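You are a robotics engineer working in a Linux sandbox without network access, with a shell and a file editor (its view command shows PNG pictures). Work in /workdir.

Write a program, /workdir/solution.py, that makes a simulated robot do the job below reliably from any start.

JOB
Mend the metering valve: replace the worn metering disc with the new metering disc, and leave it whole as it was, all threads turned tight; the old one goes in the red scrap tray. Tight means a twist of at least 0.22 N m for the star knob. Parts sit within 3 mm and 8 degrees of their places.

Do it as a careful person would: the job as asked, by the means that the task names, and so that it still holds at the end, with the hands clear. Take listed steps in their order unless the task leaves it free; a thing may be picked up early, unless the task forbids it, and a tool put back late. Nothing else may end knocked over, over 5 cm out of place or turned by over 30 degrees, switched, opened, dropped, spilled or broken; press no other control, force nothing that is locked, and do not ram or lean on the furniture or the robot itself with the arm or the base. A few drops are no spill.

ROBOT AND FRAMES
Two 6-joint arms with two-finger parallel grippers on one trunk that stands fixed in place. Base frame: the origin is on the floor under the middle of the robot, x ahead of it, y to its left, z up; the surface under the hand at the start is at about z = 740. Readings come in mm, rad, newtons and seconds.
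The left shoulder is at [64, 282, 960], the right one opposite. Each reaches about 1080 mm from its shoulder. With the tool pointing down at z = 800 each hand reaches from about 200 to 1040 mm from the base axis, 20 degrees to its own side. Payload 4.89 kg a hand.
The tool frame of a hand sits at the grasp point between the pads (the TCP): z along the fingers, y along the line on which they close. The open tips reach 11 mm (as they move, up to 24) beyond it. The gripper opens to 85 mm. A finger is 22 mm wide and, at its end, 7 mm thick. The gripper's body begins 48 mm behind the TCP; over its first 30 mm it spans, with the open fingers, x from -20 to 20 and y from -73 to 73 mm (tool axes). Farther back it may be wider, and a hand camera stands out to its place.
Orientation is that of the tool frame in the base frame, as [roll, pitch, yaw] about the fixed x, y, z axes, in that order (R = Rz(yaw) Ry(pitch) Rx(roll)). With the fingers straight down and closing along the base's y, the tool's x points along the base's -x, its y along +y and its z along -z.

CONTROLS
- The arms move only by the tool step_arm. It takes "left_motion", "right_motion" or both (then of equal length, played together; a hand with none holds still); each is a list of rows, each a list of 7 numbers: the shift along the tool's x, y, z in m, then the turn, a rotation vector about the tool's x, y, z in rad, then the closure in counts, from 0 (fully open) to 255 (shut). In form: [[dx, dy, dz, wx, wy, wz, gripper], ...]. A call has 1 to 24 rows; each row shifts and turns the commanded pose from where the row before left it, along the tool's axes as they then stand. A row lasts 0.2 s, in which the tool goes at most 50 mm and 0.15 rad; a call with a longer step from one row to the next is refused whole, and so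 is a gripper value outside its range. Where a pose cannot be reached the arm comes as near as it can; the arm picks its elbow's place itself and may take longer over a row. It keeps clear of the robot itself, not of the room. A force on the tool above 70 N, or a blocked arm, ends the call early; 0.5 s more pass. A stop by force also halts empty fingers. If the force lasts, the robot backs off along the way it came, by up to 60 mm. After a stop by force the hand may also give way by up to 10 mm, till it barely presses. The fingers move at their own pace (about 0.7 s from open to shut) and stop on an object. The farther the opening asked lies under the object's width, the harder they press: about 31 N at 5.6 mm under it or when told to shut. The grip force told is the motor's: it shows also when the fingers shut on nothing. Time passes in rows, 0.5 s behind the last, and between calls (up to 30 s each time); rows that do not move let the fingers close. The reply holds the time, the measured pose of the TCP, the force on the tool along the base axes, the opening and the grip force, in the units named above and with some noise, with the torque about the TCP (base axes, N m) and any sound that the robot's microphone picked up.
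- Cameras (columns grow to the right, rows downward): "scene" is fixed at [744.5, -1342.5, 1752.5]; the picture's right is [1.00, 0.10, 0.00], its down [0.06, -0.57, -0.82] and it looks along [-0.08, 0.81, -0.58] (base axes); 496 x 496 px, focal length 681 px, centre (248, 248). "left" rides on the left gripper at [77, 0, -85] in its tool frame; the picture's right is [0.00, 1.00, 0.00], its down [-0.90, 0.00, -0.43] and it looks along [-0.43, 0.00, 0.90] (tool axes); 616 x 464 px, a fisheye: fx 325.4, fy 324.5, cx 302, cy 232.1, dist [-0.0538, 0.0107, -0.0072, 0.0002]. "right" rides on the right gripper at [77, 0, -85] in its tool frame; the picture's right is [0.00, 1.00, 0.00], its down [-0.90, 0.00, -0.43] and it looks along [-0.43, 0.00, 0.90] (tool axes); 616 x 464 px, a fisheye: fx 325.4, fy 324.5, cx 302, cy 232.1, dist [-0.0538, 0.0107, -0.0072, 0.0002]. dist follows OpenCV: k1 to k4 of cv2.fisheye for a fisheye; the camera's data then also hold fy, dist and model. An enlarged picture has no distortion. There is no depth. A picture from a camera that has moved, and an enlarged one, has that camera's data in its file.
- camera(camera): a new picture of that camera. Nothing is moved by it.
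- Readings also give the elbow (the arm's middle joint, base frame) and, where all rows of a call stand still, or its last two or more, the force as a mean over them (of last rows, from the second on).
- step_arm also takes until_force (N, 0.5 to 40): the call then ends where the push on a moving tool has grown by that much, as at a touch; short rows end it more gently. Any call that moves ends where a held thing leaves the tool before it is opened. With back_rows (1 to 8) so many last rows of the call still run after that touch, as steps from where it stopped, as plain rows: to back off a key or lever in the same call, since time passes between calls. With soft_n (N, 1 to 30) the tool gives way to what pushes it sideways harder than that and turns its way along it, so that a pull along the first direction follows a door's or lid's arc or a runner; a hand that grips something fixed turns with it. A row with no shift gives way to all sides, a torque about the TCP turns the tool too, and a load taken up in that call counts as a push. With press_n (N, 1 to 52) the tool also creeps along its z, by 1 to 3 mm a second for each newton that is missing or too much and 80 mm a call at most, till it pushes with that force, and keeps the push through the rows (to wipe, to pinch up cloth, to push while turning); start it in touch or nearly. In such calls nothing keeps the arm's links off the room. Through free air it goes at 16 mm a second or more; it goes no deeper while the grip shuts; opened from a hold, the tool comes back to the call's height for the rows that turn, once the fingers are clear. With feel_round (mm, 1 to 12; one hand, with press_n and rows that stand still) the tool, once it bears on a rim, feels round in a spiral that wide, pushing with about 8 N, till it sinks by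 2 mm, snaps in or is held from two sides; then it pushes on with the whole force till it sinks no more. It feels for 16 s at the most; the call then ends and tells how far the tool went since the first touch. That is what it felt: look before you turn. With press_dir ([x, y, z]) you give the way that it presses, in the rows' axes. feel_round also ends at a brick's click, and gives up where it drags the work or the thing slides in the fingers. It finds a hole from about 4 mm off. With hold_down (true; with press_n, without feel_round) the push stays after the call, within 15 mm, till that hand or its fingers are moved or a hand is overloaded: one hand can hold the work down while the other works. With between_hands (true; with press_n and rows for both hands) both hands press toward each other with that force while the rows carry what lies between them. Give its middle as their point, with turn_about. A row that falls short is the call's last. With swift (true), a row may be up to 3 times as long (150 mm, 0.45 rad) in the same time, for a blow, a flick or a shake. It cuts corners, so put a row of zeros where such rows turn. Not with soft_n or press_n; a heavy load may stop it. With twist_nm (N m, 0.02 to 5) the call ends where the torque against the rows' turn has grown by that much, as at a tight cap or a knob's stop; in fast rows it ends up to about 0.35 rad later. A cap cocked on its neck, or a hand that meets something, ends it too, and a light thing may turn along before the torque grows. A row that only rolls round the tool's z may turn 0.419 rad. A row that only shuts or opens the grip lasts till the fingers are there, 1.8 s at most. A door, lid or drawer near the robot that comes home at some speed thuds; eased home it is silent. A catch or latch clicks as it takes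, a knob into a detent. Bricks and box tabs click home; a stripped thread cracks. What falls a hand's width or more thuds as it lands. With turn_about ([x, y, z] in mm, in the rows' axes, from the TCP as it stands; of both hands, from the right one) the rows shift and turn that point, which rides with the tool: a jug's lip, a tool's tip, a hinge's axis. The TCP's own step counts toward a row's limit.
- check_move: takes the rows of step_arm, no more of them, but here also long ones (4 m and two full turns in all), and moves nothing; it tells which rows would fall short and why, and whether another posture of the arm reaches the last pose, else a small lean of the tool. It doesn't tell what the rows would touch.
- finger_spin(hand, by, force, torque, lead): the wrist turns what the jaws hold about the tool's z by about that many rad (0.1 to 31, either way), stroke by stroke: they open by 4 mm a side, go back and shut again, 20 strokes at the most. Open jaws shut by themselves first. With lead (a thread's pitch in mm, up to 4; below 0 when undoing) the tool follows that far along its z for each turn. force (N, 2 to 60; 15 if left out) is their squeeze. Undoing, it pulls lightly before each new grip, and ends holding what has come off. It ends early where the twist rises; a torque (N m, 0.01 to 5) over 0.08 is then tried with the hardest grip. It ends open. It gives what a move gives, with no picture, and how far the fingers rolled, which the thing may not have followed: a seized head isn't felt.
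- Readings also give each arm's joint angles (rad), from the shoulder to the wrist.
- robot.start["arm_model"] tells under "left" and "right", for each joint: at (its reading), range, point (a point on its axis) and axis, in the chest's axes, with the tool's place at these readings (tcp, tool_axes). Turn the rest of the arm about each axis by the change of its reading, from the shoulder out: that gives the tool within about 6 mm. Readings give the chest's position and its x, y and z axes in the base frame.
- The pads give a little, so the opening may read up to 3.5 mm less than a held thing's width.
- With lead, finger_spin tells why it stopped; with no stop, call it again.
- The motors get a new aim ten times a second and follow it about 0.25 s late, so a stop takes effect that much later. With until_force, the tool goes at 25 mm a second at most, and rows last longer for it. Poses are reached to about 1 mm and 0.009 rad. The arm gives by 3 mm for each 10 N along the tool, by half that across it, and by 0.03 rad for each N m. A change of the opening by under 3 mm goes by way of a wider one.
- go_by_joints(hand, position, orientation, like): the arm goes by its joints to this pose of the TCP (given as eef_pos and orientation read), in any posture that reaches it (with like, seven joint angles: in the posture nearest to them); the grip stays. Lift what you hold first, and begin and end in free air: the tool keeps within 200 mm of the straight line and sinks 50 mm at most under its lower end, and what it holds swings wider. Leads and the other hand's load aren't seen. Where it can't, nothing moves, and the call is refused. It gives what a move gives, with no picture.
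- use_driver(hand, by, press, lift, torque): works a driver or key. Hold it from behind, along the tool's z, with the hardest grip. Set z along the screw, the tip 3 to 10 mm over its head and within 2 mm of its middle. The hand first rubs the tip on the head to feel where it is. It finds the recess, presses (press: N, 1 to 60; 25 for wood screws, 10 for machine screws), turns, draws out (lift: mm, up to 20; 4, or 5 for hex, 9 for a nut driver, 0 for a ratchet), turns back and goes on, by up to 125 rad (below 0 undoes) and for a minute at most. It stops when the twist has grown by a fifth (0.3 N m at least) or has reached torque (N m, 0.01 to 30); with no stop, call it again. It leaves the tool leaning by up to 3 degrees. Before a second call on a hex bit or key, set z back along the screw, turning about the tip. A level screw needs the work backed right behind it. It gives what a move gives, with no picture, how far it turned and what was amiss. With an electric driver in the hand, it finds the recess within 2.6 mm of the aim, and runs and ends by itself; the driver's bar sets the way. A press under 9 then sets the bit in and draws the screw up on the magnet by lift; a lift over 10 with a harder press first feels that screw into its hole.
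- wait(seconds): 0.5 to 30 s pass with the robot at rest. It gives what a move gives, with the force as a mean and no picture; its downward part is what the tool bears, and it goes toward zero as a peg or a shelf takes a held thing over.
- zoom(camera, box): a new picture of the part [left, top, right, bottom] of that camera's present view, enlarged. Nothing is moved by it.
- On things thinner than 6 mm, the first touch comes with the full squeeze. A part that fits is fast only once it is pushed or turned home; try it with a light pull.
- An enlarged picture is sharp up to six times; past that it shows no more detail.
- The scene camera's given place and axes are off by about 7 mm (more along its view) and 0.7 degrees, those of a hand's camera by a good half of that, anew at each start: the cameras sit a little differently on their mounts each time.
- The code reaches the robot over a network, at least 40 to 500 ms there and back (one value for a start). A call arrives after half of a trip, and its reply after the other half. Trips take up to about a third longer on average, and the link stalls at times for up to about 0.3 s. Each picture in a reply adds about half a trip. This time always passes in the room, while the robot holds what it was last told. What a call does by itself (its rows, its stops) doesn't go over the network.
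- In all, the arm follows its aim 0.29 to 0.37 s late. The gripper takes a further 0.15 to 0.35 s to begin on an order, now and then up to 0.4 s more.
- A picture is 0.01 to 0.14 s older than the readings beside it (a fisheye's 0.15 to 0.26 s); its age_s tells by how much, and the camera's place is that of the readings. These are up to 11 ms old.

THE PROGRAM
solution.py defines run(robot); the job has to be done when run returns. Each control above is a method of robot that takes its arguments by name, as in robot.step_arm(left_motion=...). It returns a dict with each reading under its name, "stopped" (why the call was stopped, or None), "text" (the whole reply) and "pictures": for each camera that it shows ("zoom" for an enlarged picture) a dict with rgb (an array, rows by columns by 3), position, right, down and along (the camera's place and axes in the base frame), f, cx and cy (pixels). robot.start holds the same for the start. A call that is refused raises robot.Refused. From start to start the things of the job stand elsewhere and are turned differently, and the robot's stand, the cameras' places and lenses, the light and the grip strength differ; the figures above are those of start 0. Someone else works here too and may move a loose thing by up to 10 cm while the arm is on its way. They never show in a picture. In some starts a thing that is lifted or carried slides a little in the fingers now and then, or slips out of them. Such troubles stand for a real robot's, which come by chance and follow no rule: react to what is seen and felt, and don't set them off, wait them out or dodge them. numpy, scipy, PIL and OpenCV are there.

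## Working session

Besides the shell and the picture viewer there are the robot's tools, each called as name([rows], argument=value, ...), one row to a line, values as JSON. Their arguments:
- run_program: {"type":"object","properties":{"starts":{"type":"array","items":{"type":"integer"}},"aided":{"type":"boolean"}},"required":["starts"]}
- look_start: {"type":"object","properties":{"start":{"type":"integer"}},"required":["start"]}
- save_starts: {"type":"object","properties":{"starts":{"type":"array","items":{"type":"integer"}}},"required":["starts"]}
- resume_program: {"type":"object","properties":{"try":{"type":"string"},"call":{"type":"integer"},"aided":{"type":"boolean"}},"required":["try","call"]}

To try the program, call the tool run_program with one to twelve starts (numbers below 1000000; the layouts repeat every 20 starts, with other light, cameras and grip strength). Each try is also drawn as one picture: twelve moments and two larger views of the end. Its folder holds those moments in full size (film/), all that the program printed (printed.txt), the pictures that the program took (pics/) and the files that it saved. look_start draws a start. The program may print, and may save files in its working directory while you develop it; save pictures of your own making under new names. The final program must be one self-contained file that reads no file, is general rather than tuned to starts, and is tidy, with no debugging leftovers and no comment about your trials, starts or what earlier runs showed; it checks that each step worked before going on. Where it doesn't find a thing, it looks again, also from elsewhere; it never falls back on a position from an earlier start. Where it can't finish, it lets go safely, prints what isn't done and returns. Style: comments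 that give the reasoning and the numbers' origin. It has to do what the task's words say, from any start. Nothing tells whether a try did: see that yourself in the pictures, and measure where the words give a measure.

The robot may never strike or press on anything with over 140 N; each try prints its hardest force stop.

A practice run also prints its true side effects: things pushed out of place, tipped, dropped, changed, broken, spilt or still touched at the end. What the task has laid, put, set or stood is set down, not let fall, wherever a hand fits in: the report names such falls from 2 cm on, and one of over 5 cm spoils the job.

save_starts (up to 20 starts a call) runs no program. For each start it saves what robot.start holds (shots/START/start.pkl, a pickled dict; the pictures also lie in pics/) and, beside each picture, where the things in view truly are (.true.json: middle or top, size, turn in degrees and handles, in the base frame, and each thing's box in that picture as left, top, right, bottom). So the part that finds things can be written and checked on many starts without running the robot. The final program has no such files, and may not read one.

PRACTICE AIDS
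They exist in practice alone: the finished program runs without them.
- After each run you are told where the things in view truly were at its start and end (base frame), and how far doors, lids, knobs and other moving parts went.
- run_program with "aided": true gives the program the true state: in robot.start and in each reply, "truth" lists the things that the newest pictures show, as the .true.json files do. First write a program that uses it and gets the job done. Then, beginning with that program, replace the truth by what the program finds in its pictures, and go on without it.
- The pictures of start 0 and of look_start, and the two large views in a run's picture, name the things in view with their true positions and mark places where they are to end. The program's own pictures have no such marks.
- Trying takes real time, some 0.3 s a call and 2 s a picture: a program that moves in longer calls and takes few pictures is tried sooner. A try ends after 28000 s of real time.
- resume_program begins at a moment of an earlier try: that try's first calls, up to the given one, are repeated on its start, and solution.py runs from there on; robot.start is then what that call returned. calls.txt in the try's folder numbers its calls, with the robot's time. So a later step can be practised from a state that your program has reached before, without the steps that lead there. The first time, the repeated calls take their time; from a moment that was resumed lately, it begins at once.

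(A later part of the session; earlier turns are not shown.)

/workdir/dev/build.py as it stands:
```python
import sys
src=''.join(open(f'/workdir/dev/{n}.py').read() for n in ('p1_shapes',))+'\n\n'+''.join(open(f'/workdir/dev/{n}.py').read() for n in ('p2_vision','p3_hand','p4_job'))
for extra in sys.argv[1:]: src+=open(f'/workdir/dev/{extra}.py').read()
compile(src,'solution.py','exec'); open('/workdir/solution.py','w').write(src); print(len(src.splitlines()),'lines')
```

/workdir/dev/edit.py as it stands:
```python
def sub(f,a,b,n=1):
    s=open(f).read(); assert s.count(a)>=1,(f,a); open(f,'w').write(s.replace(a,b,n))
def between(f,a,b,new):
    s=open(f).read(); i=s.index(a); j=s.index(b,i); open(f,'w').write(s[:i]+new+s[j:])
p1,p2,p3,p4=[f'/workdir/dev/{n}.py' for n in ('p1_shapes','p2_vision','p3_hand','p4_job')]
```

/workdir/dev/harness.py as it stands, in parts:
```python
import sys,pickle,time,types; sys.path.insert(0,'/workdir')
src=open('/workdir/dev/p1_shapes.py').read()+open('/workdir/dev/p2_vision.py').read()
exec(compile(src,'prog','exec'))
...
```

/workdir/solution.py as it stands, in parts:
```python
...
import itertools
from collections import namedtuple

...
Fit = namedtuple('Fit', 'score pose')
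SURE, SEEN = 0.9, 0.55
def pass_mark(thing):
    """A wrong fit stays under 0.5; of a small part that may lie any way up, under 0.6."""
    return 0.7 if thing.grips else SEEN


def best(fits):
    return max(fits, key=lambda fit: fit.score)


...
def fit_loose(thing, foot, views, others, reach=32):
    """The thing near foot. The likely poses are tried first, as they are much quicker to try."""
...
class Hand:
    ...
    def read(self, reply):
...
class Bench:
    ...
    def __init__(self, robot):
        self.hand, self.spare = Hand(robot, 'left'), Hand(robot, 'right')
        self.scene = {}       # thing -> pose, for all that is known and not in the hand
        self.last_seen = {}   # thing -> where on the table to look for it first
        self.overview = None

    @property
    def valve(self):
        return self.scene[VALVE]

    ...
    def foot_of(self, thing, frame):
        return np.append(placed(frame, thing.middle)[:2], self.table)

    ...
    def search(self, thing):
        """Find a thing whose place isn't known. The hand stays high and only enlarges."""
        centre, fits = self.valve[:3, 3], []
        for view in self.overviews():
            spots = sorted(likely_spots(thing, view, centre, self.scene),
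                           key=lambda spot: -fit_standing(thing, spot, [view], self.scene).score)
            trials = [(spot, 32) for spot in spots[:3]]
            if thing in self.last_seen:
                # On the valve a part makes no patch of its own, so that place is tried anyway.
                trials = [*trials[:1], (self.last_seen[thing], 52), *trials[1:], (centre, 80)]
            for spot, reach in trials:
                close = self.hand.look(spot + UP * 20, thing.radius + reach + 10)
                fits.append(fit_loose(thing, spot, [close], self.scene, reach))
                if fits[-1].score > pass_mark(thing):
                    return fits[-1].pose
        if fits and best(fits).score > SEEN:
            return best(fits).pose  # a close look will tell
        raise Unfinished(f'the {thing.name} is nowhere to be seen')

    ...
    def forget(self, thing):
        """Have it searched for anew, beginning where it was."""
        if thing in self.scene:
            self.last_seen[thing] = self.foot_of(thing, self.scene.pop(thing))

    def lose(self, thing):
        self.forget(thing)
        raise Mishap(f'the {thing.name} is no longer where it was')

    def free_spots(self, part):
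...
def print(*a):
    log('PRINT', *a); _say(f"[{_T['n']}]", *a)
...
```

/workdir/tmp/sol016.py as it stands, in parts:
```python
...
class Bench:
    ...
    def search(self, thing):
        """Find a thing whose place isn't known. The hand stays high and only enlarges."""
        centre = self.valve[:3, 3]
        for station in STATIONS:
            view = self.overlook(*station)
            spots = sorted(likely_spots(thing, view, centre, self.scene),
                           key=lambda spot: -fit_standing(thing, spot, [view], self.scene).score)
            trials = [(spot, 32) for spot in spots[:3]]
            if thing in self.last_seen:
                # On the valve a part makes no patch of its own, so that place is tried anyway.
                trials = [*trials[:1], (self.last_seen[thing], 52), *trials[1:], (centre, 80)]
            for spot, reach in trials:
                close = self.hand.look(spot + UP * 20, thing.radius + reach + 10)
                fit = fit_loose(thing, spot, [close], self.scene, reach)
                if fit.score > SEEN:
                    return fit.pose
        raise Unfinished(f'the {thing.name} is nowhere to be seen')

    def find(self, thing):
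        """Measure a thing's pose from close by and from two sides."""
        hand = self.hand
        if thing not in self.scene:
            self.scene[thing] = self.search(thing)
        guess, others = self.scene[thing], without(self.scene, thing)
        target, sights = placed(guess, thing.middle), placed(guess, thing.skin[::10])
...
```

```bash
cd /workdir; for x in 026_start48:281 026_start54:435 026_start12:363 026_start16:387 026_start16:312 026_start11:268 025_start53:278 025_start55:219 026_start58:150; do r=${x%:*}; n=${x#*:}; echo "== $x"; awk -F'[][ ]+' -v n=$n '$2>=n-8 && $2<=n+8' runs/$r/log.txt | grep "fit_loose\|best_fit\|no longer" | grep -B2 -A1 "no longer" | sed 's/ \[[-0-9.,]*\] tilt/ tilt/; s/[0-9.]*s  | true c/|/' | cut -c1-170 | head -4; done; awk -F'[][ ]+' '$2>=457 && $2<=464' runs/026_start12/log.txt | grep -v fit_ | cut -c1-200;  awk -F'[][ ]+' '$2>=255 && $2<=261' runs/026_start11/log.txt | grep -v "fit_st" | cut -c1-200
```

```text
== 026_start48:281
[275  642.5]  fit_loose fit075 new metering disc 0.85 tilt 121.8 yaw -128.7 mid [603.0,80.4,794.8] | [155.0, -235.0, 16.0] z [0.0, 32.0] tilt 180 yaw 170.0
[281  662.1]  fit_loose fit076 new metering disc 0.48 tilt 145.3 yaw -161.2 mid [602.3,79.6,798.6] | [155.0, -235.0, 16.0] z [0.0, 32.0] tilt 180 yaw 170.0
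[281  662.1] PRINT The new metering disc is no longer where it was; trying again.
[285  671.1]  fit_loose fit085 new metering disc 0.24 tilt 26.8 yaw 89.0 mid [1045.2,-234.9,770.1] | [155.0, -235.0, 16.0] z [0.0, 32.0] tilt 180 yaw 170.0
== 026_start54:435
[432  857.3]  fit_loose fit098 valve cover 0.98 tilt 0.1 yaw 16.8 mid [243.1,-71.8,752.1] | [250.0, -70.0, 752.0] z [740.0, 765.0] tilt 0 yaw -74.0
[435  863.0]  best_fit fit099 valve cover 0.00 tilt 0.0 yaw 16.8 mid [243.1,-71.8,752.1] | [280.0, 15.0, 752.0] z [740.0, 765.0] tilt 0 yaw -73.0
[435  863.0] PRINT The valve cover is no longer where it was; trying again.
[440  870.7]  fit_loose fit102 valve cover 0.96 tilt 0.1 yaw 17.2 mid [273.6,11.2,752.1] | [280.0, 15.0, 752.0] z [740.0, 765.0] tilt 0 yaw -73.0
== 026_start12:363
[360  783.9]  fit_loose fit089 valve cover 0.98 tilt 0.4 yaw -25.9 mid [551.7,-67.4,752.6] | [560.0, -70.0, 752.0] z [740.0, 765.0] tilt 0 yaw -116.0
[363  791.1]  best_fit fit090 valve cover 0.00 tilt 0.0 yaw -26.3 mid [551.5,-67.6,752.6] | [612.0, -57.0, 752.0] z [740.0, 765.0] tilt 0 yaw -121.0
[363  791.1] PRINT The valve cover is no longer where it was; trying again.
[368  798.5]  fit_loose fit093 valve cover 0.91 tilt 0.3 yaw -31.3 mid [605.2,-54.0,751.9] | [612.0, -57.0, 752.0] z [740.0, 765.0] tilt 0 yaw -121.0
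== 026_start16:387
[384  753.2]  fit_loose fit105 valve cover 0.94 tilt 9.5 yaw -5.0 mid [406.8,73.5,760.3] | [414.0, 73.0, 760.0] z [739.0, 780.0] tilt 10 yaw -95.0
[387  758.5]  best_fit fit106 valve cover 0.00 tilt 9.6 yaw -4.7 mid [406.9,73.7,760.3] | [375.0, 162.0, 752.0] z [740.0, 765.0] tilt 0 yaw -89.0
[387  758.5] PRINT The valve cover is no longer where it was; trying again.
[392  765.6]  fit_loose fit109 valve cover 0.91 tilt 0.3 yaw 0.6 mid [368.2,161.9,752.9] | [375.0, 162.0, 752.0] z [740.0, 765.0] tilt 0 yaw -89.0
== 026_start16:312
[306  591.8]  fit_loose fit085 new metering disc 0.85 tilt 121.8 yaw -180.0 mid [432.8,-20.0,794.6] | [350.0, 192.0, 756.0] z [740.0, 772.0] tilt 180 yaw -3.0
[312  608.7]  fit_loose fit086 new metering disc 0.55 tilt 127.8 yaw 104.9 mid [432.6,-21.2,796.2] | [350.0, 192.0, 756.0] z [740.0, 772.0] tilt 180 yaw -3.0
[312  608.7] PRINT The new metering disc is no longer where it was; trying again.
[316  616.9]  fit_loose fit093 new metering disc 0.90 tilt 179.8 yaw -64.4 mid [351.9,191.9,756.4] | [350.0, 192.0, 756.0] z [740.0, 772.0] tilt 180 yaw -3.0
== 026_start11:268
[268  526.9]  fit_loose fit072 new metering disc 0.02 tilt 2.1 yaw 17.4 mid [620.9,273.0,758.6] | [540.0, 333.0, 756.0] z [740.0, 772.0] tilt 0 yaw 128.0
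[268  526.9] PRINT The new metering disc is no longer where it was; trying again.
[272  535.6]  fit_loose fit082 new metering disc 0.90 tilt 0.7 yaw -52.6 mid [542.5,334.9,756.1] | [540.0, 333.0, 756.0] z [740.0, 772.0] tilt 0 yaw 128.0
== 025_start53:278
[278  663.9]  fit_loose fit079 new metering disc 0.21 tilt 116.7 yaw -35.7 mid [584.4,-28.7,767.2] | [510.0, -30.0, 760.0] z [721.0, 800.0] tilt 133 yaw -165.0
[278  663.9] PRINT The new metering disc is no longer where it was; trying again.
[282  673.6]  fit_loose fit089 new metering disc 0.91 tilt 132.9 yaw 68.5 mid [511.0,-29.7,760.2] | [510.0, -30.0, 760.0] z [721.0, 800.0] tilt 133 yaw -165.0
== 025_start55:219
[216  428.5]  fit_loose fit058 new metering disc 0.98 tilt 0.2 yaw -5.5 mid [443.7,210.3,757.1] | [444.0, 210.0, 756.0] z [740.0, 772.0] tilt 0 yaw 41.0
[219  433.3]  best_fit fit059 new metering disc 0.00 tilt 0.0 yaw -5.5 mid [443.8,210.3,757.1] | [418.0, 135.0, 756.0] z [740.0, 772.0] tilt 0 yaw 38.0
[219  433.3] PRINT The new metering disc is no longer where it was; trying again.
[224  441.3]  fit_loose fit069 new metering disc 0.91 tilt 0.5 yaw 126.8 mid [419.2,136.3,756.2] | [418.0, 135.0, 756.0] z [740.0, 772.0] tilt 0 yaw 38.0
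== 026_start58:150
[144  372.9]  fit_loose fit131 star knob 0.70 tilt 104.7 yaw -75.0 mid [374.9,-34.8,766.2] | [735.0, 466.0, 10.0] z [0.0, 21.0] tilt 180 yaw -57.0
[150  389.7]  fit_loose fit132 star knob 0.49 tilt 70.3 yaw 11.0 mid [367.7,-45.7,759.6] | [735.0, 466.0, 10.0] z [0.0, 21.0] tilt 180 yaw -57.0
[150  389.7] PRINT The star knob is no longer where it was; trying again.
[154  396.9]  fit_loose fit142 star knob 0.45 tilt 88.0 yaw 108.7 mid [604.1,-500.3,757.4] | [735.0, 466.0, 10.0] z [0.0, 21.0] tilt 180 yaw -57.0
[457  969.2]     l  4r c255  p[635.3,110.8,877.3] q6 1.06 w0.1 f[-0.1,0.1,0.1] tq[0.04,0.0,0.04] 
[457  969.2] PRINT The star knob slipped out of the fingers; trying again.
[457  969.2] > get_clear
[457  969.2] > let_go
[458  971.4]     l  7r c255  p[634.7,111.9,922.9] q6 1.06 w0.1 f[-0.1,-0.4,0.0] tq[-0.02,0.01,-0.01] 
[458  971.4] > find star knob
[458  971.4] > search star knob
[460  975.6]     l 11r c0  p[601.5,81.5,1040.3] q6 1.19 w84.7 f[-0.3,0.0,0.2] tq[0.0,0.0,0.02] 
[464  982.8]     l 15r c0  p[530.6,194.4,857.9] q6 0.52 w84.7 f[-0.1,0.1,-0.4] tq[0.05,0.0,-0.04] 
[464  982.8] PRINT The arm fell short of the place to look; trying again.
[464  982.8] > get_clear
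[464  982.8] > change_hands
[255  507.5]     r 12r c0  p[579.0,233.7,869.5] q6 -0.49 w85.3 f[-0.2,0.2,-0.0] tq[0.02,0.0,-0.03] 
[256  507.5]  fit_loose fit070 new metering disc 0.97 [586.4,249.8,739.7] tilt 0.5 yaw 38.5 mid [586.3,249.7,755.7] 0.6s  | true c [585.0, 250.0, 756.0] z [740.0, 772.0] tilt 0 yaw 130.0
[256  507.5] > grip new metering disc
[258  512.1]     r 11r c129  p[587.2,249.5,824.4] q6 0.07 w41.7 f[0.0,0.0,-0.3] tq[0.01,-0.01,0.01] 
[259  512.1]  best_fit fit071 new metering disc 0.97 [586.4,249.9,739.9] tilt 0.4 yaw 38.5 mid [586.3,249.8,755.9] 0.1s  | true c [585.0, 250.0, 756.0] z [740.0, 772.0] tilt 0 yaw 130.0
[260  515.6]     r 12r c129 {'until_force': 6} p[585.5,250.2,778.5] q6 0.08 w41.7 f[0.4,0.2,-0.4] tq[-0.01,-0.04,0.03] 
[261  517.4]     r  2r c255  p[585.5,250.2,778.6] q6 0.08 w0.0 f[-0.0,0.1,0.2] tq[0.01,0.0,0.02] 
[261  517.4] PRINT The fingers did not close on the new metering disc; trying again.
[261  517.4] > get_clear
[261  517.4] > let_go
```

```bash
cd /workdir; cat > tmp/e.py <<'EOF'
exec(open('/workdir/dev/edit.py').read())
sub(p4, '''                fits.append(fit_loose(thing, spot, [close], self.scene, reach))
                if fits[-1].score > pass_mark(thing):
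                    return fits[-1].pose
        if fits and best(fits).score > SEEN:
            return best(fits).pose  # a close look will tell
''', '''                fit = fit_loose(thing, spot, [close], self.scene, reach)
                if fit.score > SEEN:
                    # Where it was missed before there may be a lookalike, such as the empty valve.
                    foot = self.foot_of(thing, fit.pose)
                    misses = sum(norm(foot - old) < 20 for old in self.missed_at[thing])
                    fits.append(Fit(fit.score * 0.7 ** misses, fit.pose))
                    if fits[-1].score > pass_mark(thing):
                        return fit.pose
        if fits:
            return best(fits).pose  # a close look will tell
''')
sub(p4, '''        self.forget(thing)
        raise''', '''        self.forget(thing)
        self.missed_at[thing].append(self.last_seen[thing])
        raise''')
sub(p4, '''        self.overview = None
''', '''        self.missed_at = defaultdict(list)  # thing -> where a close look did not find it
        self.overview = None
''')
sub(p1, 'from collections import namedtuple', 'from collections import defaultdict, namedtuple')
EOF
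python tmp/e.py; python dev/build.py; awk 'length>100' solution.py; python -m pyflakes solution.py 2>&1 | head; cp solution.py tmp/clean_027.py; python dev/build.py hooks
```

```text
1542 lines
python3.13: No module named pyflakes
1630 lines
```

run_program(starts=[60,61,62,63,64,65,66,67,68,69,70,71], aided=true)

```text
start 60: the program ran to its end; ended at 555 s after 274 calls; force stops 0; side effects: none; picture: runs/027_start60/film.png
truly, at the start (base frame, mm): new metering disc middle [628.0, 136.0, 756.0], turned -163.0 degrees; valve cover middle [606.0, 12.0, 804.0], turned -45.0 degrees; star knob middle [601.0, 7.0, 827.0], turned -45.0 degrees; scrap top [727.0, -131.0, 744.0], turned -64.0 degrees; valve leaflet middle [835.0, 194.0, 873.0], turned -51.0 degrees; red scrap tray middle [727.0, -131.0, 751.0], turned -64.0 degrees
truly, at the end (base frame, mm): new metering disc middle [601.0, 7.0, 792.0], turned -179.0 degrees; valve cover middle [606.0, 12.0, 804.0], turned -45.0 degrees; star knob middle [601.0, 7.0, 827.0], turned 17.0 degrees; worn metering disc middle [727.0, -132.0, 760.0], turned -45.0 degrees; scrap top [727.0, -131.0, 744.0], turned -64.0 degrees; door lever middle [573.0, 731.0, 1021.0], turned to -0.0 degrees (shut 0.0, open 40.0); door middle [369.0, 935.0, 999.0], turned to 0.0 degrees (shut 0.0, open 100.0)
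truly, parts that move: door turns from 0 (shut) to 100 (open) degrees: 0 at the start, 0 to 0 on the way, 0 at the end; door lever turns from 0 (shut) to 40 (open) degrees: -0 at the start, -0 to -0 on the way, -0 at the end; brown mailer left inner wall turns from 90 (shut) to 0 (open) degrees: 0 at the start, 0 to 0 on the way, 0 at the end; brown mailer left wall top turns from 90 (shut) to 0 (open) degrees: 0 at the start, 0 to 0 on the way, 0 at the end
[272] The new disc is in, the valve is closed and the worn disc is in the scrap tray.
calls 274 sim 555s real 641s

start 61: the program ran to its end; ended at 571 s after 272 calls; force stops 0; side effects: none; picture: runs/027_start61/film.png
truly, at the start (base frame, mm): new metering disc middle [524.0, 140.0, 756.0], turned 166.0 degrees; valve cover middle [606.0, 12.0, 804.0], turned -45.0 degrees; star knob middle [601.0, 7.0, 827.0], turned -45.0 degrees; scrap top [766.0, -94.0, 744.0], turned -70.0 degrees; valve leaflet middle [781.0, 183.0, 873.0], turned -46.0 degrees; red scrap tray middle [766.0, -94.0, 751.0], turned -70.0 degrees; address label middle [983.0, -304.0, 815.0], turned -45.0 degrees
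truly, at the end (base frame, mm): new metering disc middle [601.0, 7.0, 792.0], turned 178.0 degrees; valve cover middle [607.0, 12.0, 804.0], turned -45.0 degrees; star knob middle [601.0, 7.0, 827.0], turned 19.0 degrees; worn metering disc middle [767.0, -94.0, 760.0], turned -45.0 degrees; scrap top [766.0, -94.0, 744.0], turned -70.0 degrees; door middle [369.0, 935.0, 999.0], turned to 0.0 degrees (shut 0.0, open 100.0)
truly, parts that move: door turns from 0 (shut) to 100 (open) degrees: 0 at the start, 0 to 0 on the way, 0 at the end; door lever turns from 0 (shut) to 40 (open) degrees: -0 at the start, -0 to -0 on the way, -0 at the end; brown mailer left inner wall turns from 90 (shut) to 0 (open) degrees: 0 at the start, 0 to 0 on the way, 0 at the end
[270] The new disc is in, the valve is closed and the worn disc is in the scrap tray.
calls 272 sim 570s real 630s

start 62: the program ran to its end; ended at 585 s after 273 calls; force stops 0; side effects: none; picture: runs/027_start62/film.png
truly, at the start (base frame, mm): new metering disc middle [475.0, 144.0, 756.0], turned 0.0 degrees; valve cover middle [606.0, 12.0, 804.0], turned -45.0 degrees; star knob middle [601.0, 7.0, 827.0], turned -45.0 degrees; scrap top [728.0, -130.0, 744.0], turned -61.0 degrees; red scrap tray middle [728.0, -130.0, 751.0], turned -61.0 degrees; address label middle [983.0, -304.0, 815.0], turned -45.0 degrees; valve leaflet middle [818.0, 147.0, 873.0], turned -53.0 degrees; brown mailer left inner wall middle [955.0, -474.0, 741.0], turned to 0.0 degrees (shut 90.0, open 0.0); label feeder middle [1015.0, -272.0, 777.0], turned -45.0 degrees
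truly, at the end (base frame, mm): new metering disc middle [601.0, 7.0, 792.0], turned -2.0 degrees; valve cover middle [606.0, 12.0, 804.0], turned -45.0 degrees; star knob middle [601.0, 7.0, 827.0], turned 18.0 degrees; worn metering disc middle [728.0, -130.0, 760.0], turned -45.0 degrees; scrap top [728.0, -130.0, 744.0], turned -61.0 degrees; door lever middle [573.0, 731.0, 1021.0], turned to -0.0 degrees (shut 0.0, open 40.0); door middle [369.0, 935.0, 999.0], turned to 0.0 degrees (shut 0.0, open 100.0)
truly, parts that move: brown mailer left inner wall turns from 90 (shut) to 0 (open) degrees: 0 at the start, 0 to 0 on the way, 0 at the end; door lever turns from 0 (shut) to 40 (open) degrees: -0 at the start, -0 to -0 on the way, -0 at the end; door turns from 0 (shut) to 100 (open) degrees: 0 at the start, 0 to 0 on the way, 0 at the end; brown mailer left wall top turns from 90 (shut) to 0 (open) degrees: 0 at the start, 0 to 0 on the way, 0 at the end
[271] The new disc is in, the valve is closed and the worn disc is in the scrap tray.
calls 273 sim 585s real 627s

start 63: the program ran to its end; ended at 564 s after 274 calls; force stops 0; side effects: none; picture: runs/027_start63/film.png
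truly, at the start (base frame, mm): new metering disc middle [561.0, 165.0, 756.0], turned 145.0 degrees; valve cover middle [488.0, 30.0, 804.0], turned -90.0 degrees; star knob middle [480.0, 30.0, 827.0], turned -90.0 degrees; scrap top [505.0, -174.0, 744.0], turned -95.0 degrees; red scrap tray middle [505.0, -174.0, 751.0], turned -95.0 degrees; valve leaflet middle [758.0, -5.0, 873.0], turned -84.0 degrees; address label middle [531.0, -460.0, 815.0], turned -90.0 degrees; label feeder middle [576.0, -460.0, 777.0], turned -90.0 degrees
truly, at the end (base frame, mm): new metering disc middle [480.0, 30.0, 792.0], turned 132.0 degrees; valve cover middle [487.0, 30.0, 804.0], turned -90.0 degrees; star knob middle [480.0, 30.0, 827.0], turned -24.0 degrees; worn metering disc middle [504.0, -174.0, 760.0], turned -90.0 degrees; scrap top [505.0, -174.0, 744.0], turned -95.0 degrees; address label middle [531.0, -460.0, 815.0], turned -90.0 degrees; brown mailer left inner wall middle [390.0, -561.0, 741.0], turned to 0.0 degrees (shut 90.0, open 0.0); brown mailer left wall top middle [390.0, -595.0, 741.0], turned to 0.0 degrees (shut 90.0, open 0.0); brown mailer left outer wall middle [390.0, -630.0, 741.0], turned to -0.0 degrees (shut 90.0, open 0.0); brown mailer left back ear middle [477.0, -640.0, 741.0], turned to 0.0 degrees (shut 90.0, open 0.0); brown mailer left front ear middle [303.0, -640.0, 741.0], turned to -0.0 degrees (shut 90.0, open 0.0); label feeder middle [576.0, -460.0, 777.0], turned -90.0 degrees; brown mailer left lid wing middle [565.0, -650.0, 741.0], turned to 0.0 degrees (shut 90.0, open 0.0); brown mailer middle [390.0, -750.0, 741.0], turned -90.0 degrees; brown mailer back wall middle [478.0, -750.0, 741.0], turned to -0.0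 degrees (shut 90.0, open 0.0); brown mailer front wall middle [302.0, -750.0, 741.0], turned to 0.0 degrees (shut 90.0, open 0.0)
truly, parts that move: brown mailer left inner wall turns from 90 (shut) to 0 (open) degrees: 0 at the start, 0 to 0 on the way, 0 at the end; brown mailer left wall top turns from 90 (shut) to 0 (open) degrees: 0 at the start, 0 to 0 on the way, 0 at the end; brown mailer left outer wall turns from 90 (shut) to 0 (open) degrees: -0 at the start, -0 to -0 on the way, -0 at the end; brown mailer left back ear turns from 90 (shut) to 0 (open) degrees: 0 at the start, 0 to 0 on the way, 0 at the end; brown mailer left front ear turns from 90 (shut) to 0 (open) degrees: -0 at the start, -0 to -0 on the way, -0 at the end; brown mailer left lid wing turns from 90 (shut) to 0 (open) degrees: 0 at the start, 0 to 0 on the way, 0 at the end; brown mailer back wall turns from 90 (shut) to 0 (open) degrees: -0 at the start, -0 to -0 on the way, -0 at the end; brown mailer front wall turns from 90 (shut) to 0 (open) degrees: 0 at the start, 0 to 0 on the way, 0 at the end
[272] The new disc is in, the valve is closed and the worn disc is in the scrap tray.
calls 274 sim 564s real 626s

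start 64: the program ran to its end; ended at 536 s after 272 calls; force stops 0; side effects: none; picture: runs/027_start64/film.png
truly, at the start (base frame, mm): new metering disc middle [427.0, 166.0, 756.0], turned 132.0 degrees; valve cover middle [488.0, 30.0, 804.0], turned -90.0 degrees; star knob middle [480.0, 30.0, 827.0], turned -90.0 degrees; scrap top [424.0, -164.0, 744.0], turned -96.0 degrees; address label middle [531.0, -460.0, 815.0], turned -90.0 degrees; red scrap tray middle [424.0, -164.0, 751.0], turned -96.0 degrees; label feeder middle [576.0, -460.0, 777.0], turned -90.0 degrees; door lever middle [972.0, 561.0, 1021.0], turned to -0.0 degrees (shut 0.0, open 40.0); valve leaflet middle [771.0, -16.0, 873.0], turned -87.0 degrees
truly, at the end (base frame, mm): new metering disc middle [480.0, 30.0, 792.0], turned 133.0 degrees; valve cover middle [487.0, 30.0, 804.0], turned -90.0 degrees; star knob middle [480.0, 30.0, 827.0], turned -86.0 degrees; worn metering disc middle [422.0, -165.0, 760.0], turned -92.0 degrees; scrap top [424.0, -164.0, 744.0], turned -96.0 degrees; address label middle [531.0, -460.0, 815.0], turned -90.0 degrees; brown mailer left inner wall middle [390.0, -561.0, 741.0], turned to 0.0 degrees (shut 90.0, open 0.0); brown mailer left wall top middle [390.0, -595.0, 741.0], turned to 0.0 degrees (shut 90.0, open 0.0); brown mailer left outer wall middle [390.0, -630.0, 741.0], turned to -0.0 degrees (shut 90.0, open 0.0); brown mailer left back ear middle [477.0, -640.0, 741.0], turned to 0.0 degrees (shut 90.0, open 0.0); label feeder middle [576.0, -460.0, 777.0], turned -90.0 degrees; brown mailer left front ear middle [303.0, -640.0, 741.0], turned to -0.0 degrees (shut 90.0, open 0.0); brown mailer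 left lid wing middle [565.0, -650.0, 741.0], turned to 0.0 degrees (shut 90.0, open 0.0); brown mailer middle [390.0, -750.0, 741.0], turned -90.0 degrees; brown mailer back wall middle [478.0, -750.0, 741.0], turned to -0.0 degrees (shut 90.0, open 0.0); brown mailer front wall middle [302.0, -750.0, 741.0], turned to 0.0 degrees (shut 90.0, open 0.0)
truly, parts that move: door lever turns from 0 (shut) to 40 (open) degrees: -0 at the start, -0 to -0 on the way, -0 at the end; brown mailer left inner wall turns from 90 (shut) to 0 (open) degrees: 0 at the start, 0 to 0 on the way, 0 at the end; brown mailer left wall top turns from 90 (shut) to 0 (open) degrees: 0 at the start, 0 to 0 on the way, 0 at the end; brown mailer left outer wall turns from 90 (shut) to 0 (open) degrees: -0 at the start, -0 to -0 on the way, -0 at the end; brown mailer left back ear turns from 90 (shut) to 0 (open) degrees: 0 at the start, 0 to 0 on the way, 0 at the end; brown mailer left front ear turns from 90 (shut) to 0 (open) degrees: -0 at the start, -0 to -0 on the way, -0 at the end; brown mailer left lid wing turns from 90 (shut) to 0 (open) degrees: 0 at the start, 0 to 0 on the way, 0 at the end; brown mailer back wall turns from 90 (shut) to 0 (open) degrees: -0 at the start, -0 to -0 on the way, -0 at the end
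[270] The new disc is in, the valve is closed and the worn disc is in the scrap tray.
calls 272 sim 536s real 611s

start 65: the program ran to its end; ended at 582 s after 272 calls; force stops 0; side effects: none; picture: runs/027_start65/film.png
truly, at the start (base frame, mm): new metering disc middle [374.0, 206.0, 756.0], turned -107.0 degrees; valve cover middle [488.0, 30.0, 804.0], turned -90.0 degrees; star knob middle [480.0, 30.0, 827.0], turned -90.0 degrees; scrap top [414.0, -177.0, 744.0], turned -57.0 degrees; valve leaflet middle [737.0, 37.0, 873.0], turned -75.0 degrees; red scrap tray middle [414.0, -177.0, 751.0], turned -57.0 degrees; address label middle [531.0, -460.0, 815.0], turned -90.0 degrees; label feeder middle [576.0, -460.0, 777.0], turned -90.0 degrees; door lever middle [972.0, 561.0, 1021.0], turned to -0.0 degrees (shut 0.0, open 40.0)
truly, at the end (base frame, mm): new metering disc middle [480.0, 30.0, 792.0], turned -92.0 degrees; valve cover middle [488.0, 30.0, 804.0], turned -90.0 degrees; star knob middle [480.0, 30.0, 827.0], turned -84.0 degrees; worn metering disc middle [415.0, -178.0, 760.0], turned -90.0 degrees; scrap top [414.0, -177.0, 744.0], turned -57.0 degrees; address label middle [531.0, -460.0, 815.0], turned -90.0 degrees; brown mailer left inner wall middle [390.0, -561.0, 741.0], turned to 0.0 degrees (shut 90.0, open 0.0); brown mailer left wall top middle [390.0, -595.0, 741.0], turned to 0.0 degrees (shut 90.0, open 0.0); brown mailer left outer wall middle [390.0, -630.0, 741.0], turned to -0.0 degrees (shut 90.0, open 0.0); brown mailer left back ear middle [477.0, -640.0, 741.0], turned to 0.0 degrees (shut 90.0, open 0.0); label feeder middle [576.0, -460.0, 777.0], turned -90.0 degrees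; brown mailer left front ear middle [303.0, -640.0, 741.0], turned to -0.0 degrees (shut 90.0, open 0.0); brown mailer left lid wing middle [565.0, -650.0, 741.0], turned to 0.0 degrees (shut 90.0, open 0.0); brown mailer middle [390.0, -750.0, 741.0], turned -90.0 degrees; brown mailer back wall middle [478.0, -750.0, 741.0], turned to -0.0 degrees (shut 90.0, open 0.0); brown mailer front wall middle [302.0, -750.0, 741.0], turned to 0.0 degrees (shut 90.0, open 0.0)
truly, parts that move: door lever turns from 0 (shut) to 40 (open) degrees: -0 at the start, -0 to -0 on the way, -0 at the end; brown mailer left inner wall turns from 90 (shut) to 0 (open) degrees: 0 at the start, 0 to 0 on the way, 0 at the end; brown mailer left wall top turns from 90 (shut) to 0 (open) degrees: 0 at the start, 0 to 0 on the way, 0 at the end; brown mailer left outer wall turns from 90 (shut) to 0 (open) degrees: -0 at the start, -0 to -0 on the way, -0 at the end; brown mailer left back ear turns from 90 (shut) to 0 (open) degrees: 0 at the start, 0 to 0 on the way, 0 at the end; brown mailer left front ear turns from 90 (shut) to 0 (open) degrees: -0 at the start, -0 to -0 on the way, -0 at the end; brown mailer left lid wing turns from 90 (shut) to 0 (open) degrees: 0 at the start, 0 to 0 on the way, 0 at the end; brown mailer back wall turns from 90 (shut) to 0 (open) degrees: -0 at the start, -0 to -0 on the way, -0 at the end
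[270] The new disc is in, the valve is closed and the worn disc is in the scrap tray.
calls 272 sim 582s real 654s

start 66: the program ran to its end; ended at 546 s after 277 calls; force stops 0; side effects: none; picture: runs/027_start66/film.png
truly, at the start (base frame, mm): new metering disc middle [618.0, 138.0, 756.0], turned 52.0 degrees; valve cover middle [488.0, 30.0, 804.0], turned -90.0 degrees; star knob middle [480.0, 30.0, 827.0], turned -90.0 degrees; scrap top [408.0, -117.0, 744.0], turned -108.0 degrees; valve leaflet middle [781.0, 53.0, 873.0], turned -91.0 degrees; red scrap tray middle [408.0, -117.0, 751.0], turned -108.0 degrees; address label middle [531.0, -460.0, 815.0], turned -90.0 degrees; label feeder middle [576.0, -460.0, 777.0], turned -90.0 degrees
truly, at the end (base frame, mm): new metering disc middle [480.0, 30.0, 792.0], turned 44.0 degrees; valve cover middle [488.0, 30.0, 804.0], turned -90.0 degrees; star knob middle [480.0, 30.0, 827.0], turned -33.0 degrees; worn metering disc middle [408.0, -117.0, 760.0], turned -90.0 degrees; scrap top [408.0, -117.0, 744.0], turned -108.0 degrees; address label middle [531.0, -460.0, 815.0], turned -90.0 degrees; brown mailer left inner wall middle [390.0, -561.0, 741.0], turned to 0.0 degrees (shut 90.0, open 0.0); brown mailer left wall top middle [390.0, -595.0, 741.0], turned to 0.0 degrees (shut 90.0, open 0.0); brown mailer left outer wall middle [390.0, -630.0, 741.0], turned to -0.0 degrees (shut 90.0, open 0.0); brown mailer left back ear middle [477.0, -640.0, 741.0], turned to 0.0 degrees (shut 90.0, open 0.0); label feeder middle [576.0, -460.0, 777.0], turned -90.0 degrees; brown mailer left front ear middle [303.0, -640.0, 741.0], turned to -0.0 degrees (shut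 90.0, open 0.0); brown mailer left lid wing middle [565.0, -650.0, 741.0], turned to 0.0 degrees (shut 90.0, open 0.0); brown mailer middle [390.0, -750.0, 741.0], turned -90.0 degrees; brown mailer back wall middle [478.0, -750.0, 741.0], turned to -0.0 degrees (shut 90.0, open 0.0); brown mailer front wall middle [302.0, -750.0, 741.0], turned to 0.0 degrees (shut 90.0, open 0.0)
truly, parts that move: brown mailer left inner wall turns from 90 (shut) to 0 (open) degrees: 0 at the start, 0 to 0 on the way, 0 at the end; brown mailer left wall top turns from 90 (shut) to 0 (open) degrees: 0 at the start, 0 to 0 on the way, 0 at the end; brown mailer left outer wall turns from 90 (shut) to 0 (open) degrees: -0 at the start, -0 to -0 on the way, -0 at the end; brown mailer left back ear turns from 90 (shut) to 0 (open) degrees: 0 at the start, 0 to 0 on the way, 0 at the end; brown mailer left front ear turns from 90 (shut) to 0 (open) degrees: -0 at the start, -0 to -0 on the way, -0 at the end; brown mailer left lid wing turns from 90 (shut) to 0 (open) degrees: 0 at the start, 0 to 0 on the way, 0 at the end; brown mailer back wall turns from 90 (shut) to 0 (open) degrees: -0 at the start, -0 to -0 on the way, -0 at the end; brown mailer front wall turns from 90 (shut) to 0 (open) degrees: 0 at the start, 0 to 0 on the way, 0 at the end
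[275] The new disc is in, the valve is closed and the worn disc is in the scrap tray.
calls 277 sim 546s real 638s

start 67: the program ran to its end; ended at 575 s after 291 calls; force stops 0; side effects: none; picture: runs/027_start67/film.png
truly, at the start (base frame, mm): new metering disc middle [530.0, 181.0, 756.0], turned -135.0 degrees; valve cover middle [438.0, -20.0, 804.0], turned -90.0 degrees; star knob middle [430.0, -20.0, 827.0], turned -90.0 degrees; scrap top [452.0, -193.0, 744.0], turned -67.0 degrees; valve leaflet middle [679.0, -111.0, 873.0], turned -82.0 degrees; label feeder middle [526.0, -510.0, 777.0], turned -90.0 degrees; address label middle [481.0, -510.0, 815.0], turned -90.0 degrees; red scrap tray middle [452.0, -193.0, 751.0], turned -67.0 degrees
truly, at the end (base frame, mm): new metering disc middle [430.0, -20.0, 792.0], turned -134.0 degrees; valve cover middle [438.0, -20.0, 804.0], turned -90.0 degrees; star knob middle [430.0, -20.0, 827.0], turned 37.0 degrees; worn metering disc middle [450.0, -193.0, 760.0], turned -90.0 degrees; scrap top [452.0, -193.0, 744.0], turned -67.0 degrees; address label middle [481.0, -510.0, 815.0], turned -90.0 degrees; label feeder middle [526.0, -510.0, 777.0], turned -90.0 degrees; brown mailer left inner wall middle [340.0, -611.0, 741.0], turned to 0.0 degrees (shut 90.0, open 0.0); brown mailer left wall top middle [340.0, -645.0, 741.0], turned to 0.0 degrees (shut 90.0, open 0.0); brown mailer left back ear middle [427.0, -690.0, 741.0], turned to 0.0 degrees (shut 90.0, open 0.0); brown mailer left outer wall middle [340.0, -680.0, 741.0], turned to -0.0 degrees (shut 90.0, open 0.0); brown mailer left lid wing middle [515.0, -700.0, 741.0], turned to 0.0 degrees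 (shut 90.0, open 0.0); brown mailer left front ear middle [254.0, -690.0, 741.0], turned to -0.0 degrees (shut 90.0, open 0.0); brown mailer back wall middle [428.0, -800.0, 741.0], turned to -0.0 degrees (shut 90.0, open 0.0); brown mailer middle [340.0, -800.0, 741.0], turned -90.0 degrees; brown mailer lid middle [515.0, -800.0, 741.0], turned to -0.0 degrees (shut 90.0, open 0.0)
truly, parts that move: brown mailer left inner wall turns from 90 (shut) to 0 (open) degrees: 0 at the start, 0 to 0 on the way, 0 at the end; brown mailer left wall top turns from 90 (shut) to 0 (open) degrees: 0 at the start, 0 to 0 on the way, 0 at the end; brown mailer left back ear turns from 90 (shut) to 0 (open) degrees: 0 at the start, 0 to 0 on the way, 0 at the end; brown mailer left outer wall turns from 90 (shut) to 0 (open) degrees: -0 at the start, -0 to -0 on the way, -0 at the end; brown mailer left lid wing turns from 90 (shut) to 0 (open) degrees: 0 at the start, 0 to 0 on the way, 0 at the end; brown mailer back wall turns from 90 (shut) to 0 (open) degrees: -0 at the start, -0 to -0 on the way, -0 at the end; brown mailer lid turns from 90 (shut) to 0 (open) degrees: -0 at the start, -0 to -0 on the way, -0 at the end; brown mailer left front ear turns from 90 (shut) to 0 (open) degrees: -0 at the start, -0 to -0 on the way, -0 at the end
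[177] The valve cover slipped out of the fingers; trying again.
[289] The new disc is in, the valve is closed and the worn disc is in the scrap tray.
calls 291 sim 574s real 640s

start 68: the program ran to its end; ended at 590 s after 276 calls; force stops 0; side effects: none; picture: runs/027_start68/film.png
truly, at the start (base frame, mm): new metering disc middle [434.0, 22.0, 756.0], turned 28.0 degrees; valve cover middle [606.0, 83.0, 804.0], turned -45.0 degrees; star knob middle [601.0, 78.0, 827.0], turned -45.0 degrees; scrap top [643.0, -113.0, 744.0], turned -11.0 degrees; valve leaflet middle [809.0, 262.0, 873.0], turned -42.0 degrees; red scrap tray middle [643.0, -113.0, 751.0], turned -11.0 degrees
truly, at the end (base frame, mm): new metering disc middle [601.0, 77.0, 792.0], turned 43.0 degrees; valve cover middle [606.0, 83.0, 804.0], turned -45.0 degrees; star knob middle [601.0, 78.0, 827.0], turned -44.0 degrees; worn metering disc middle [644.0, -113.0, 760.0], turned -45.0 degrees; scrap top [643.0, -113.0, 744.0], turned -11.0 degrees
truly, parts that move: door lever turns from 0 (shut) to 40 (open) degrees: -0 at the start, -0 to -0 on the way, -0 at the end; brown mailer left inner wall turns from 90 (shut) to 0 (open) degrees: 0 at the start, 0 to 0 on the way, 0 at the end
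[274] The new disc is in, the valve is closed and the worn disc is in the scrap tray.
calls 276 sim 590s real 641s

start 69: the program ran to its end; ended at 623 s after 288 calls; force stops 0; side effects: none; picture: runs/027_start69/film.png
truly, at the start (base frame, mm): new metering disc middle [409.0, 118.0, 756.0], turned 139.0 degrees; valve cover middle [606.0, 83.0, 804.0], turned -45.0 degrees; star knob middle [601.0, 78.0, 827.0], turned -45.0 degrees; scrap top [720.0, -70.0, 744.0], turned -41.0 degrees; valve leaflet middle [757.0, 328.0, 873.0], turned -34.0 degrees; red scrap tray middle [720.0, -70.0, 751.0], turned -41.0 degrees
truly, at the end (base frame, mm): new metering disc middle [601.0, 78.0, 792.0], turned 136.0 degrees; valve cover middle [606.0, 83.0, 804.0], turned -45.0 degrees; star knob middle [601.0, 78.0, 827.0], turned 19.0 degrees; worn metering disc middle [719.0, -70.0, 760.0], turned -45.0 degrees; scrap top [720.0, -70.0, 744.0], turned -41.0 degrees; door lever middle [573.0, 801.0, 1021.0], turned to -0.0 degrees (shut 0.0, open 40.0)
truly, parts that move: door lever turns from 0 (shut) to 40 (open) degrees: -0 at the start, -0 to -0 on the way, -0 at the end; brown mailer left inner wall turns from 90 (shut) to 0 (open) degrees: 0 at the start, 0 to 0 on the way, 0 at the end; brown mailer left wall top turns from 90 (shut) to 0 (open) degrees: 0 at the start, 0 to 0 on the way, 0 at the end
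[148] The new metering disc is no longer where it was; trying again.
[286] The new disc is in, the valve is closed and the worn disc is in the scrap tray.
calls 288 sim 623s real 696s

start 70: the program ran to its end; ended at 643 s after 270 calls; force stops 0; side effects: none; picture: runs/027_start70/film.png
truly, at the start (base frame, mm): new metering disc middle [613.0, 183.0, 756.0], turned 111.0 degrees; valve cover middle [487.0, 30.0, 804.0], turned -90.0 degrees; star knob middle [480.0, 30.0, 827.0], turned -90.0 degrees; scrap top [400.0, -172.0, 744.0], turned -94.0 degrees; valve leaflet middle [694.0, -100.0, 873.0], turned -93.0 degrees; address label middle [531.0, -460.0, 815.0], turned -90.0 degrees; label feeder middle [576.0, -460.0, 777.0], turned -90.0 degrees
truly, at the end (base frame, mm): new metering disc middle [480.0, 30.0, 792.0], turned 88.0 degrees; valve cover middle [487.0, 30.0, 804.0], turned -90.0 degrees; star knob middle [480.0, 30.0, 827.0], turned -88.0 degrees; worn metering disc middle [400.0, -172.0, 760.0], turned -90.0 degrees; scrap top [401.0, -172.0, 744.0], turned -94.0 degrees; address label middle [531.0, -460.0, 815.0], turned -90.0 degrees; brown mailer left inner wall middle [390.0, -561.0, 741.0], turned to 0.0 degrees (shut 90.0, open 0.0); brown mailer left wall top middle [390.0, -595.0, 741.0], turned to 0.0 degrees (shut 90.0, open 0.0); brown mailer left outer wall middle [390.0, -630.0, 741.0], turned to -0.0 degrees (shut 90.0, open 0.0); brown mailer left back ear middle [477.0, -640.0, 741.0], turned to 0.0 degrees (shut 90.0, open 0.0); label feeder middle [576.0, -460.0, 777.0], turned -90.0 degrees; brown mailer left front ear middle [304.0, -640.0, 741.0], turned to -0.0 degrees (shut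 90.0, open 0.0); brown mailer left lid wing middle [565.0, -650.0, 741.0], turned to 0.0 degrees (shut 90.0, open 0.0); brown mailer middle [390.0, -750.0, 741.0], turned -90.0 degrees; brown mailer back wall middle [478.0, -750.0, 741.0], turned to -0.0 degrees (shut 90.0, open 0.0); brown mailer front wall middle [303.0, -750.0, 741.0], turned to 0.0 degrees (shut 90.0, open 0.0)
truly, parts that move: brown mailer left inner wall turns from 90 (shut) to 0 (open) degrees: 0 at the start, 0 to 0 on the way, 0 at the end; brown mailer left wall top turns from 90 (shut) to 0 (open) degrees: 0 at the start, 0 to 0 on the way, 0 at the end; brown mailer left outer wall turns from 90 (shut) to 0 (open) degrees: -0 at the start, -0 to -0 on the way, -0 at the end; brown mailer left back ear turns from 90 (shut) to 0 (open) degrees: 0 at the start, 0 to 0 on the way, 0 at the end; brown mailer left front ear turns from 90 (shut) to 0 (open) degrees: -0 at the start, -0 to -0 on the way, -0 at the end; brown mailer left lid wing turns from 90 (shut) to 0 (open) degrees: 0 at the start, 0 to 0 on the way, 0 at the end; brown mailer back wall turns from 90 (shut) to 0 (open) degrees: -0 at the start, -0 to -0 on the way, -0 at the end; brown mailer front wall turns from 90 (shut) to 0 (open) degrees: 0 at the start, 0 to 0 on the way, 0 at the end
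[268] The new disc is in, the valve is closed and the worn disc is in the scrap tray.
calls 270 sim 643s real 649s

start 71: the program ran to its end; ended at 572 s after 278 calls; force stops 0; side effects: none; picture: runs/027_start71/film.png
truly, at the start (base frame, mm): new metering disc middle [585.0, 250.0, 756.0], turned 130.0 degrees; valve cover middle [606.0, 83.0, 804.0], turned -45.0 degrees; star knob middle [601.0, 78.0, 827.0], turned -45.0 degrees; scrap top [749.0, 1.0, 744.0], turned -16.0 degrees; valve leaflet middle [771.0, 299.0, 873.0], turned -51.0 degrees; red scrap tray middle [749.0, 1.0, 751.0], turned -16.0 degrees
truly, at the end (base frame, mm): new metering disc middle [601.0, 78.0, 792.0], turned 134.0 degrees; valve cover middle [607.0, 83.0, 804.0], turned -45.0 degrees; star knob middle [601.0, 78.0, 827.0], turned -40.0 degrees; worn metering disc middle [749.0, 1.0, 760.0], turned -45.0 degrees; scrap top [749.0, 1.0, 744.0], turned -16.0 degrees; door lever middle [573.0, 801.0, 1021.0], turned to -0.0 degrees (shut 0.0, open 40.0)
truly, parts that move: door lever turns from 0 (shut) to 40 (open) degrees: -0 at the start, -0 to -0 on the way, -0 at the end
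[276] The new disc is in, the valve is closed and the worn disc is in the scrap tray.
calls 278 sim 572s real 605s
```

```bash
cd /workdir; grep -h "undo twists" runs/*/printed.txt | head -12; grep -l "undo twists" runs/*/printed.txt | tr '\n' ' '; echo; for r in runs/027_start*; do echo -n "${r#runs/027_} "; grep "< nudge" $r/log.txt | awk '{printf "%s ", $(NF-2)}'; echo; done
```

```text
[52] undo twists [-0.13, -0.12, -0.04, -0.04, -0.05, -0.03, -0.07, -0.06, -0.09]
[53] undo twists [-0.13, -0.12, -0.05, -0.06, -0.03, -0.04, -0.07, -0.05, -0.03]
[55] undo twists [-0.11, -0.05, -0.02, -0.04, -0.06, -0.06, -0.02, -0.01, -0.03]
[404] undo twists [-0.12, -0.23, -0.36, -0.28, -0.29, -0.28, -0.1, -0.2, -0.12]
[53] undo twists [-0.09, -0.12, -0.04, -0.06, -0.03, -0.02, -0.06, -0.02, -0.02]
[51] undo twists [-0.1, -0.08, -0.06, -0.01, -0.03, -0.03, -0.0, -0.01, -0.06]
[442] undo twists [-0.11, -0.42, -0.43, -0.2, -0.13, -0.22, -0.32, -0.07, -0.12]
[52] undo twists [-0.1, -0.1, -0.09, -0.04, -0.07, -0.01, -0.06, -0.05, -0.03]
[444] undo twists [-0.18, -0.09, -0.46, -0.41, -0.34, -0.28, -0.11, -0.22, -0.09]
[53] undo twists [-0.15, -0.1, 0.03, -0.01, -0.03, -0.02, -0.04, -0.05, -0.03]
[53] undo twists [0.12, -0.01, -0.08, -0.07, -0.08, -0.03, -0.06, 0.01, -0.04]
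[53] undo twists [-0.1, -0.07, -0.04, -0.02, -0.07, -0.05, -0.05, -0.05, -0.07]
runs/016_start10/printed.txt runs/016_start11/printed.txt runs/016_start12/printed.txt runs/016_start13/printed.txt runs/016_start14/printed.txt runs/016_start15/printed.txt runs/016_start16/printed.txt runs/016_start17/printed.txt runs/016_start18/printed.txt runs/016_start6/printed.txt runs/016_start7/printed.txt runs/016_start9/printed.txt 
start60 0.170 0.150 0.301 0.361 0.472 0.522 
start61 0.362 0.402 0.559 
start62 0.121 0.248 0.408 0.452 
start63 0.080 0.270 0.440 0.420 
start64 0.241 0.281 0.219 0.510 0.449 
start65 0.170 0.240 0.340 0.430 0.470 
start66 0.190 0.327 0.292 0.444 0.334 0.531 0.565 
start67 0.201 0.188 0.419 0.530 
start68 0.250 -0.090 -0.079 0.270 0.379 0.369 0.500 0.562 
start69 0.290 0.381 0.430 0.520 
start70 0.102 0.640 0.580 
start71 0.139 0.210 0.300 0.439 0.360 0.290 0.260 0.150 0.000 0.430 0.471 
```

```bash
cd /workdir; python dev/build.py; python - <<'EOF'
import ast,re,collections
src=open('solution.py').read(); t=ast.parse(src)
defs=set()
for n in ast.walk(t):
    if isinstance(n,(ast.FunctionDef,ast.ClassDef)): defs.add(n.name)
    if isinstance(n,ast.Name) and isinstance(n.ctx,ast.Store): defs.add(n.id)
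    if isinstance(n,ast.Attribute) and isinstance(n.ctx,ast.Store): defs.add(n.attr)
    if isinstance(n,ast.alias): defs.add(n.asname or n.name)
used=collections.Counter()
for n in ast.walk(t):
    if isinstance(n,ast.Name) and isinstance(n.ctx,ast.Load): used[n.id]+=1
    if isinstance(n,ast.Attribute) and isinstance(n.ctx,ast.Load): used[n.attr]+=1
print('unused:',sorted(d for d in defs if not used[d]))
for f in ast.walk(t):
    if isinstance(f,ast.FunctionDef):
        loads={n.id for n in ast.walk(f) if isinstance(n,ast.Name) and isinstance(n.ctx,ast.Load)}
        st={n.id for n in ast.walk(f) if isinstance(n,ast.Name) and isinstance(n.ctx,ast.Store)}|{a.arg for a in f.args.args}
        u=st-loads-{'_','self'}
        if u: print(f.name,u)
EOF
grep -n -i "truth\|open(\|pickle\|trial\|earlier\|\brun[s]\b\|debug\|TODO" solution.py; grep -n -B3 -A1 "^# -----" solution.py | cut -c1-60
```

```text
1542 lines
unused: ['_', 'run']
blue {'g'}
colourless {'g'}
384:DIRECTIONS = 12  # an edge is only matched with one that runs the same way within about 20 degrees
904:SNUG = 0.13        # N m: the knob has met its seat; while it runs it takes 0.04
954:        """Whether the stud runs through the part, rather than the part being perched on it."""
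1099:            trials = [(spot, 32) for spot in spots[:3]]
1102:                trials = [*trials[:1], (self.last_seen[thing], 52), *trials[1:], (centre, 80)]
1103:            for spot, reach in trials:
43-    """The job cannot go on."""
44-
45-
46:# -------------------------------------------------------
47-
--
102-    return np.stack(np.meshgrid(*axes, indexing='ij'), -
103-
104-
105:# ------------------------------------------------------
106-
--
379-    return seen
380-
381-
382:# ------------------------------------------------------
383-
--
739-
740-
741-
742:# ------------------------------------------------------
743-
--
891-        return View(self.robot.zoom(camera=self.side, bo
892-
893-
894:# ------------------------------------------------------
895-
```

```bash
cd /workdir; python - <<'EOF'
s=open('dev/p2_vision.py').read().rstrip('\n')+'\n'; open('dev/p2_vision.py','w').write(s)
s='\n\n'+open('dev/p3_hand.py').read().lstrip('\n'); open('dev/p3_hand.py','w').write(s)
s=open('dev/p4_job.py').read().replace('trials','places'); open('dev/p4_job.py','w').write(s)
EOF
python dev/build.py; awk 'length>100' solution.py; python - <<'EOF'
import re
s=open('/workdir/solution.py').read(); print('triple blanks:',len(re.findall(r'\n\n\n\n',s)), 'trailing ws:',len(re.findall(r' \n',s)))
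EOF
sed -n '/def search/,/nowhere to be seen/p' solution.py; cp solution.py tmp/clean_028.py; md5sum solution.py
```

```text
1540 lines
triple blanks: 0 trailing ws: 0
    def search(self, thing):
        """Find a thing whose place isn't known. The hand stays high and only enlarges."""
        centre, fits = self.valve[:3, 3], []
        for view in self.overviews():
            spots = sorted(likely_spots(thing, view, centre, self.scene),
                           key=lambda spot: -fit_standing(thing, spot, [view], self.scene).score)
            places = [(spot, 32) for spot in spots[:3]]
            if thing in self.last_seen:
                # On the valve a part makes no patch of its own, so that place is tried anyway.
                places = [*places[:1], (self.last_seen[thing], 52), *places[1:], (centre, 80)]
            for spot, reach in places:
                close = self.hand.look(spot + UP * 20, thing.radius + reach + 10)
                fit = fit_loose(thing, spot, [close], self.scene, reach)
                if fit.score > SEEN:
                    # Where it was missed before there may be a lookalike, such as the empty valve.
                    foot = self.foot_of(thing, fit.pose)
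                    misses = sum(norm(foot - old) < 20 for old in self.missed_at[thing])
                    fits.append(Fit(fit.score * 0.7 ** misses, fit.pose))
                    if fits[-1].score > pass_mark(thing):
                        return fit.pose
        if fits:
            return best(fits).pose  # a close look will tell
        raise Unfinished(f'the {thing.name} is nowhere to be seen')
55ec56a408150ce100935bbbec40c126  solution.py
```

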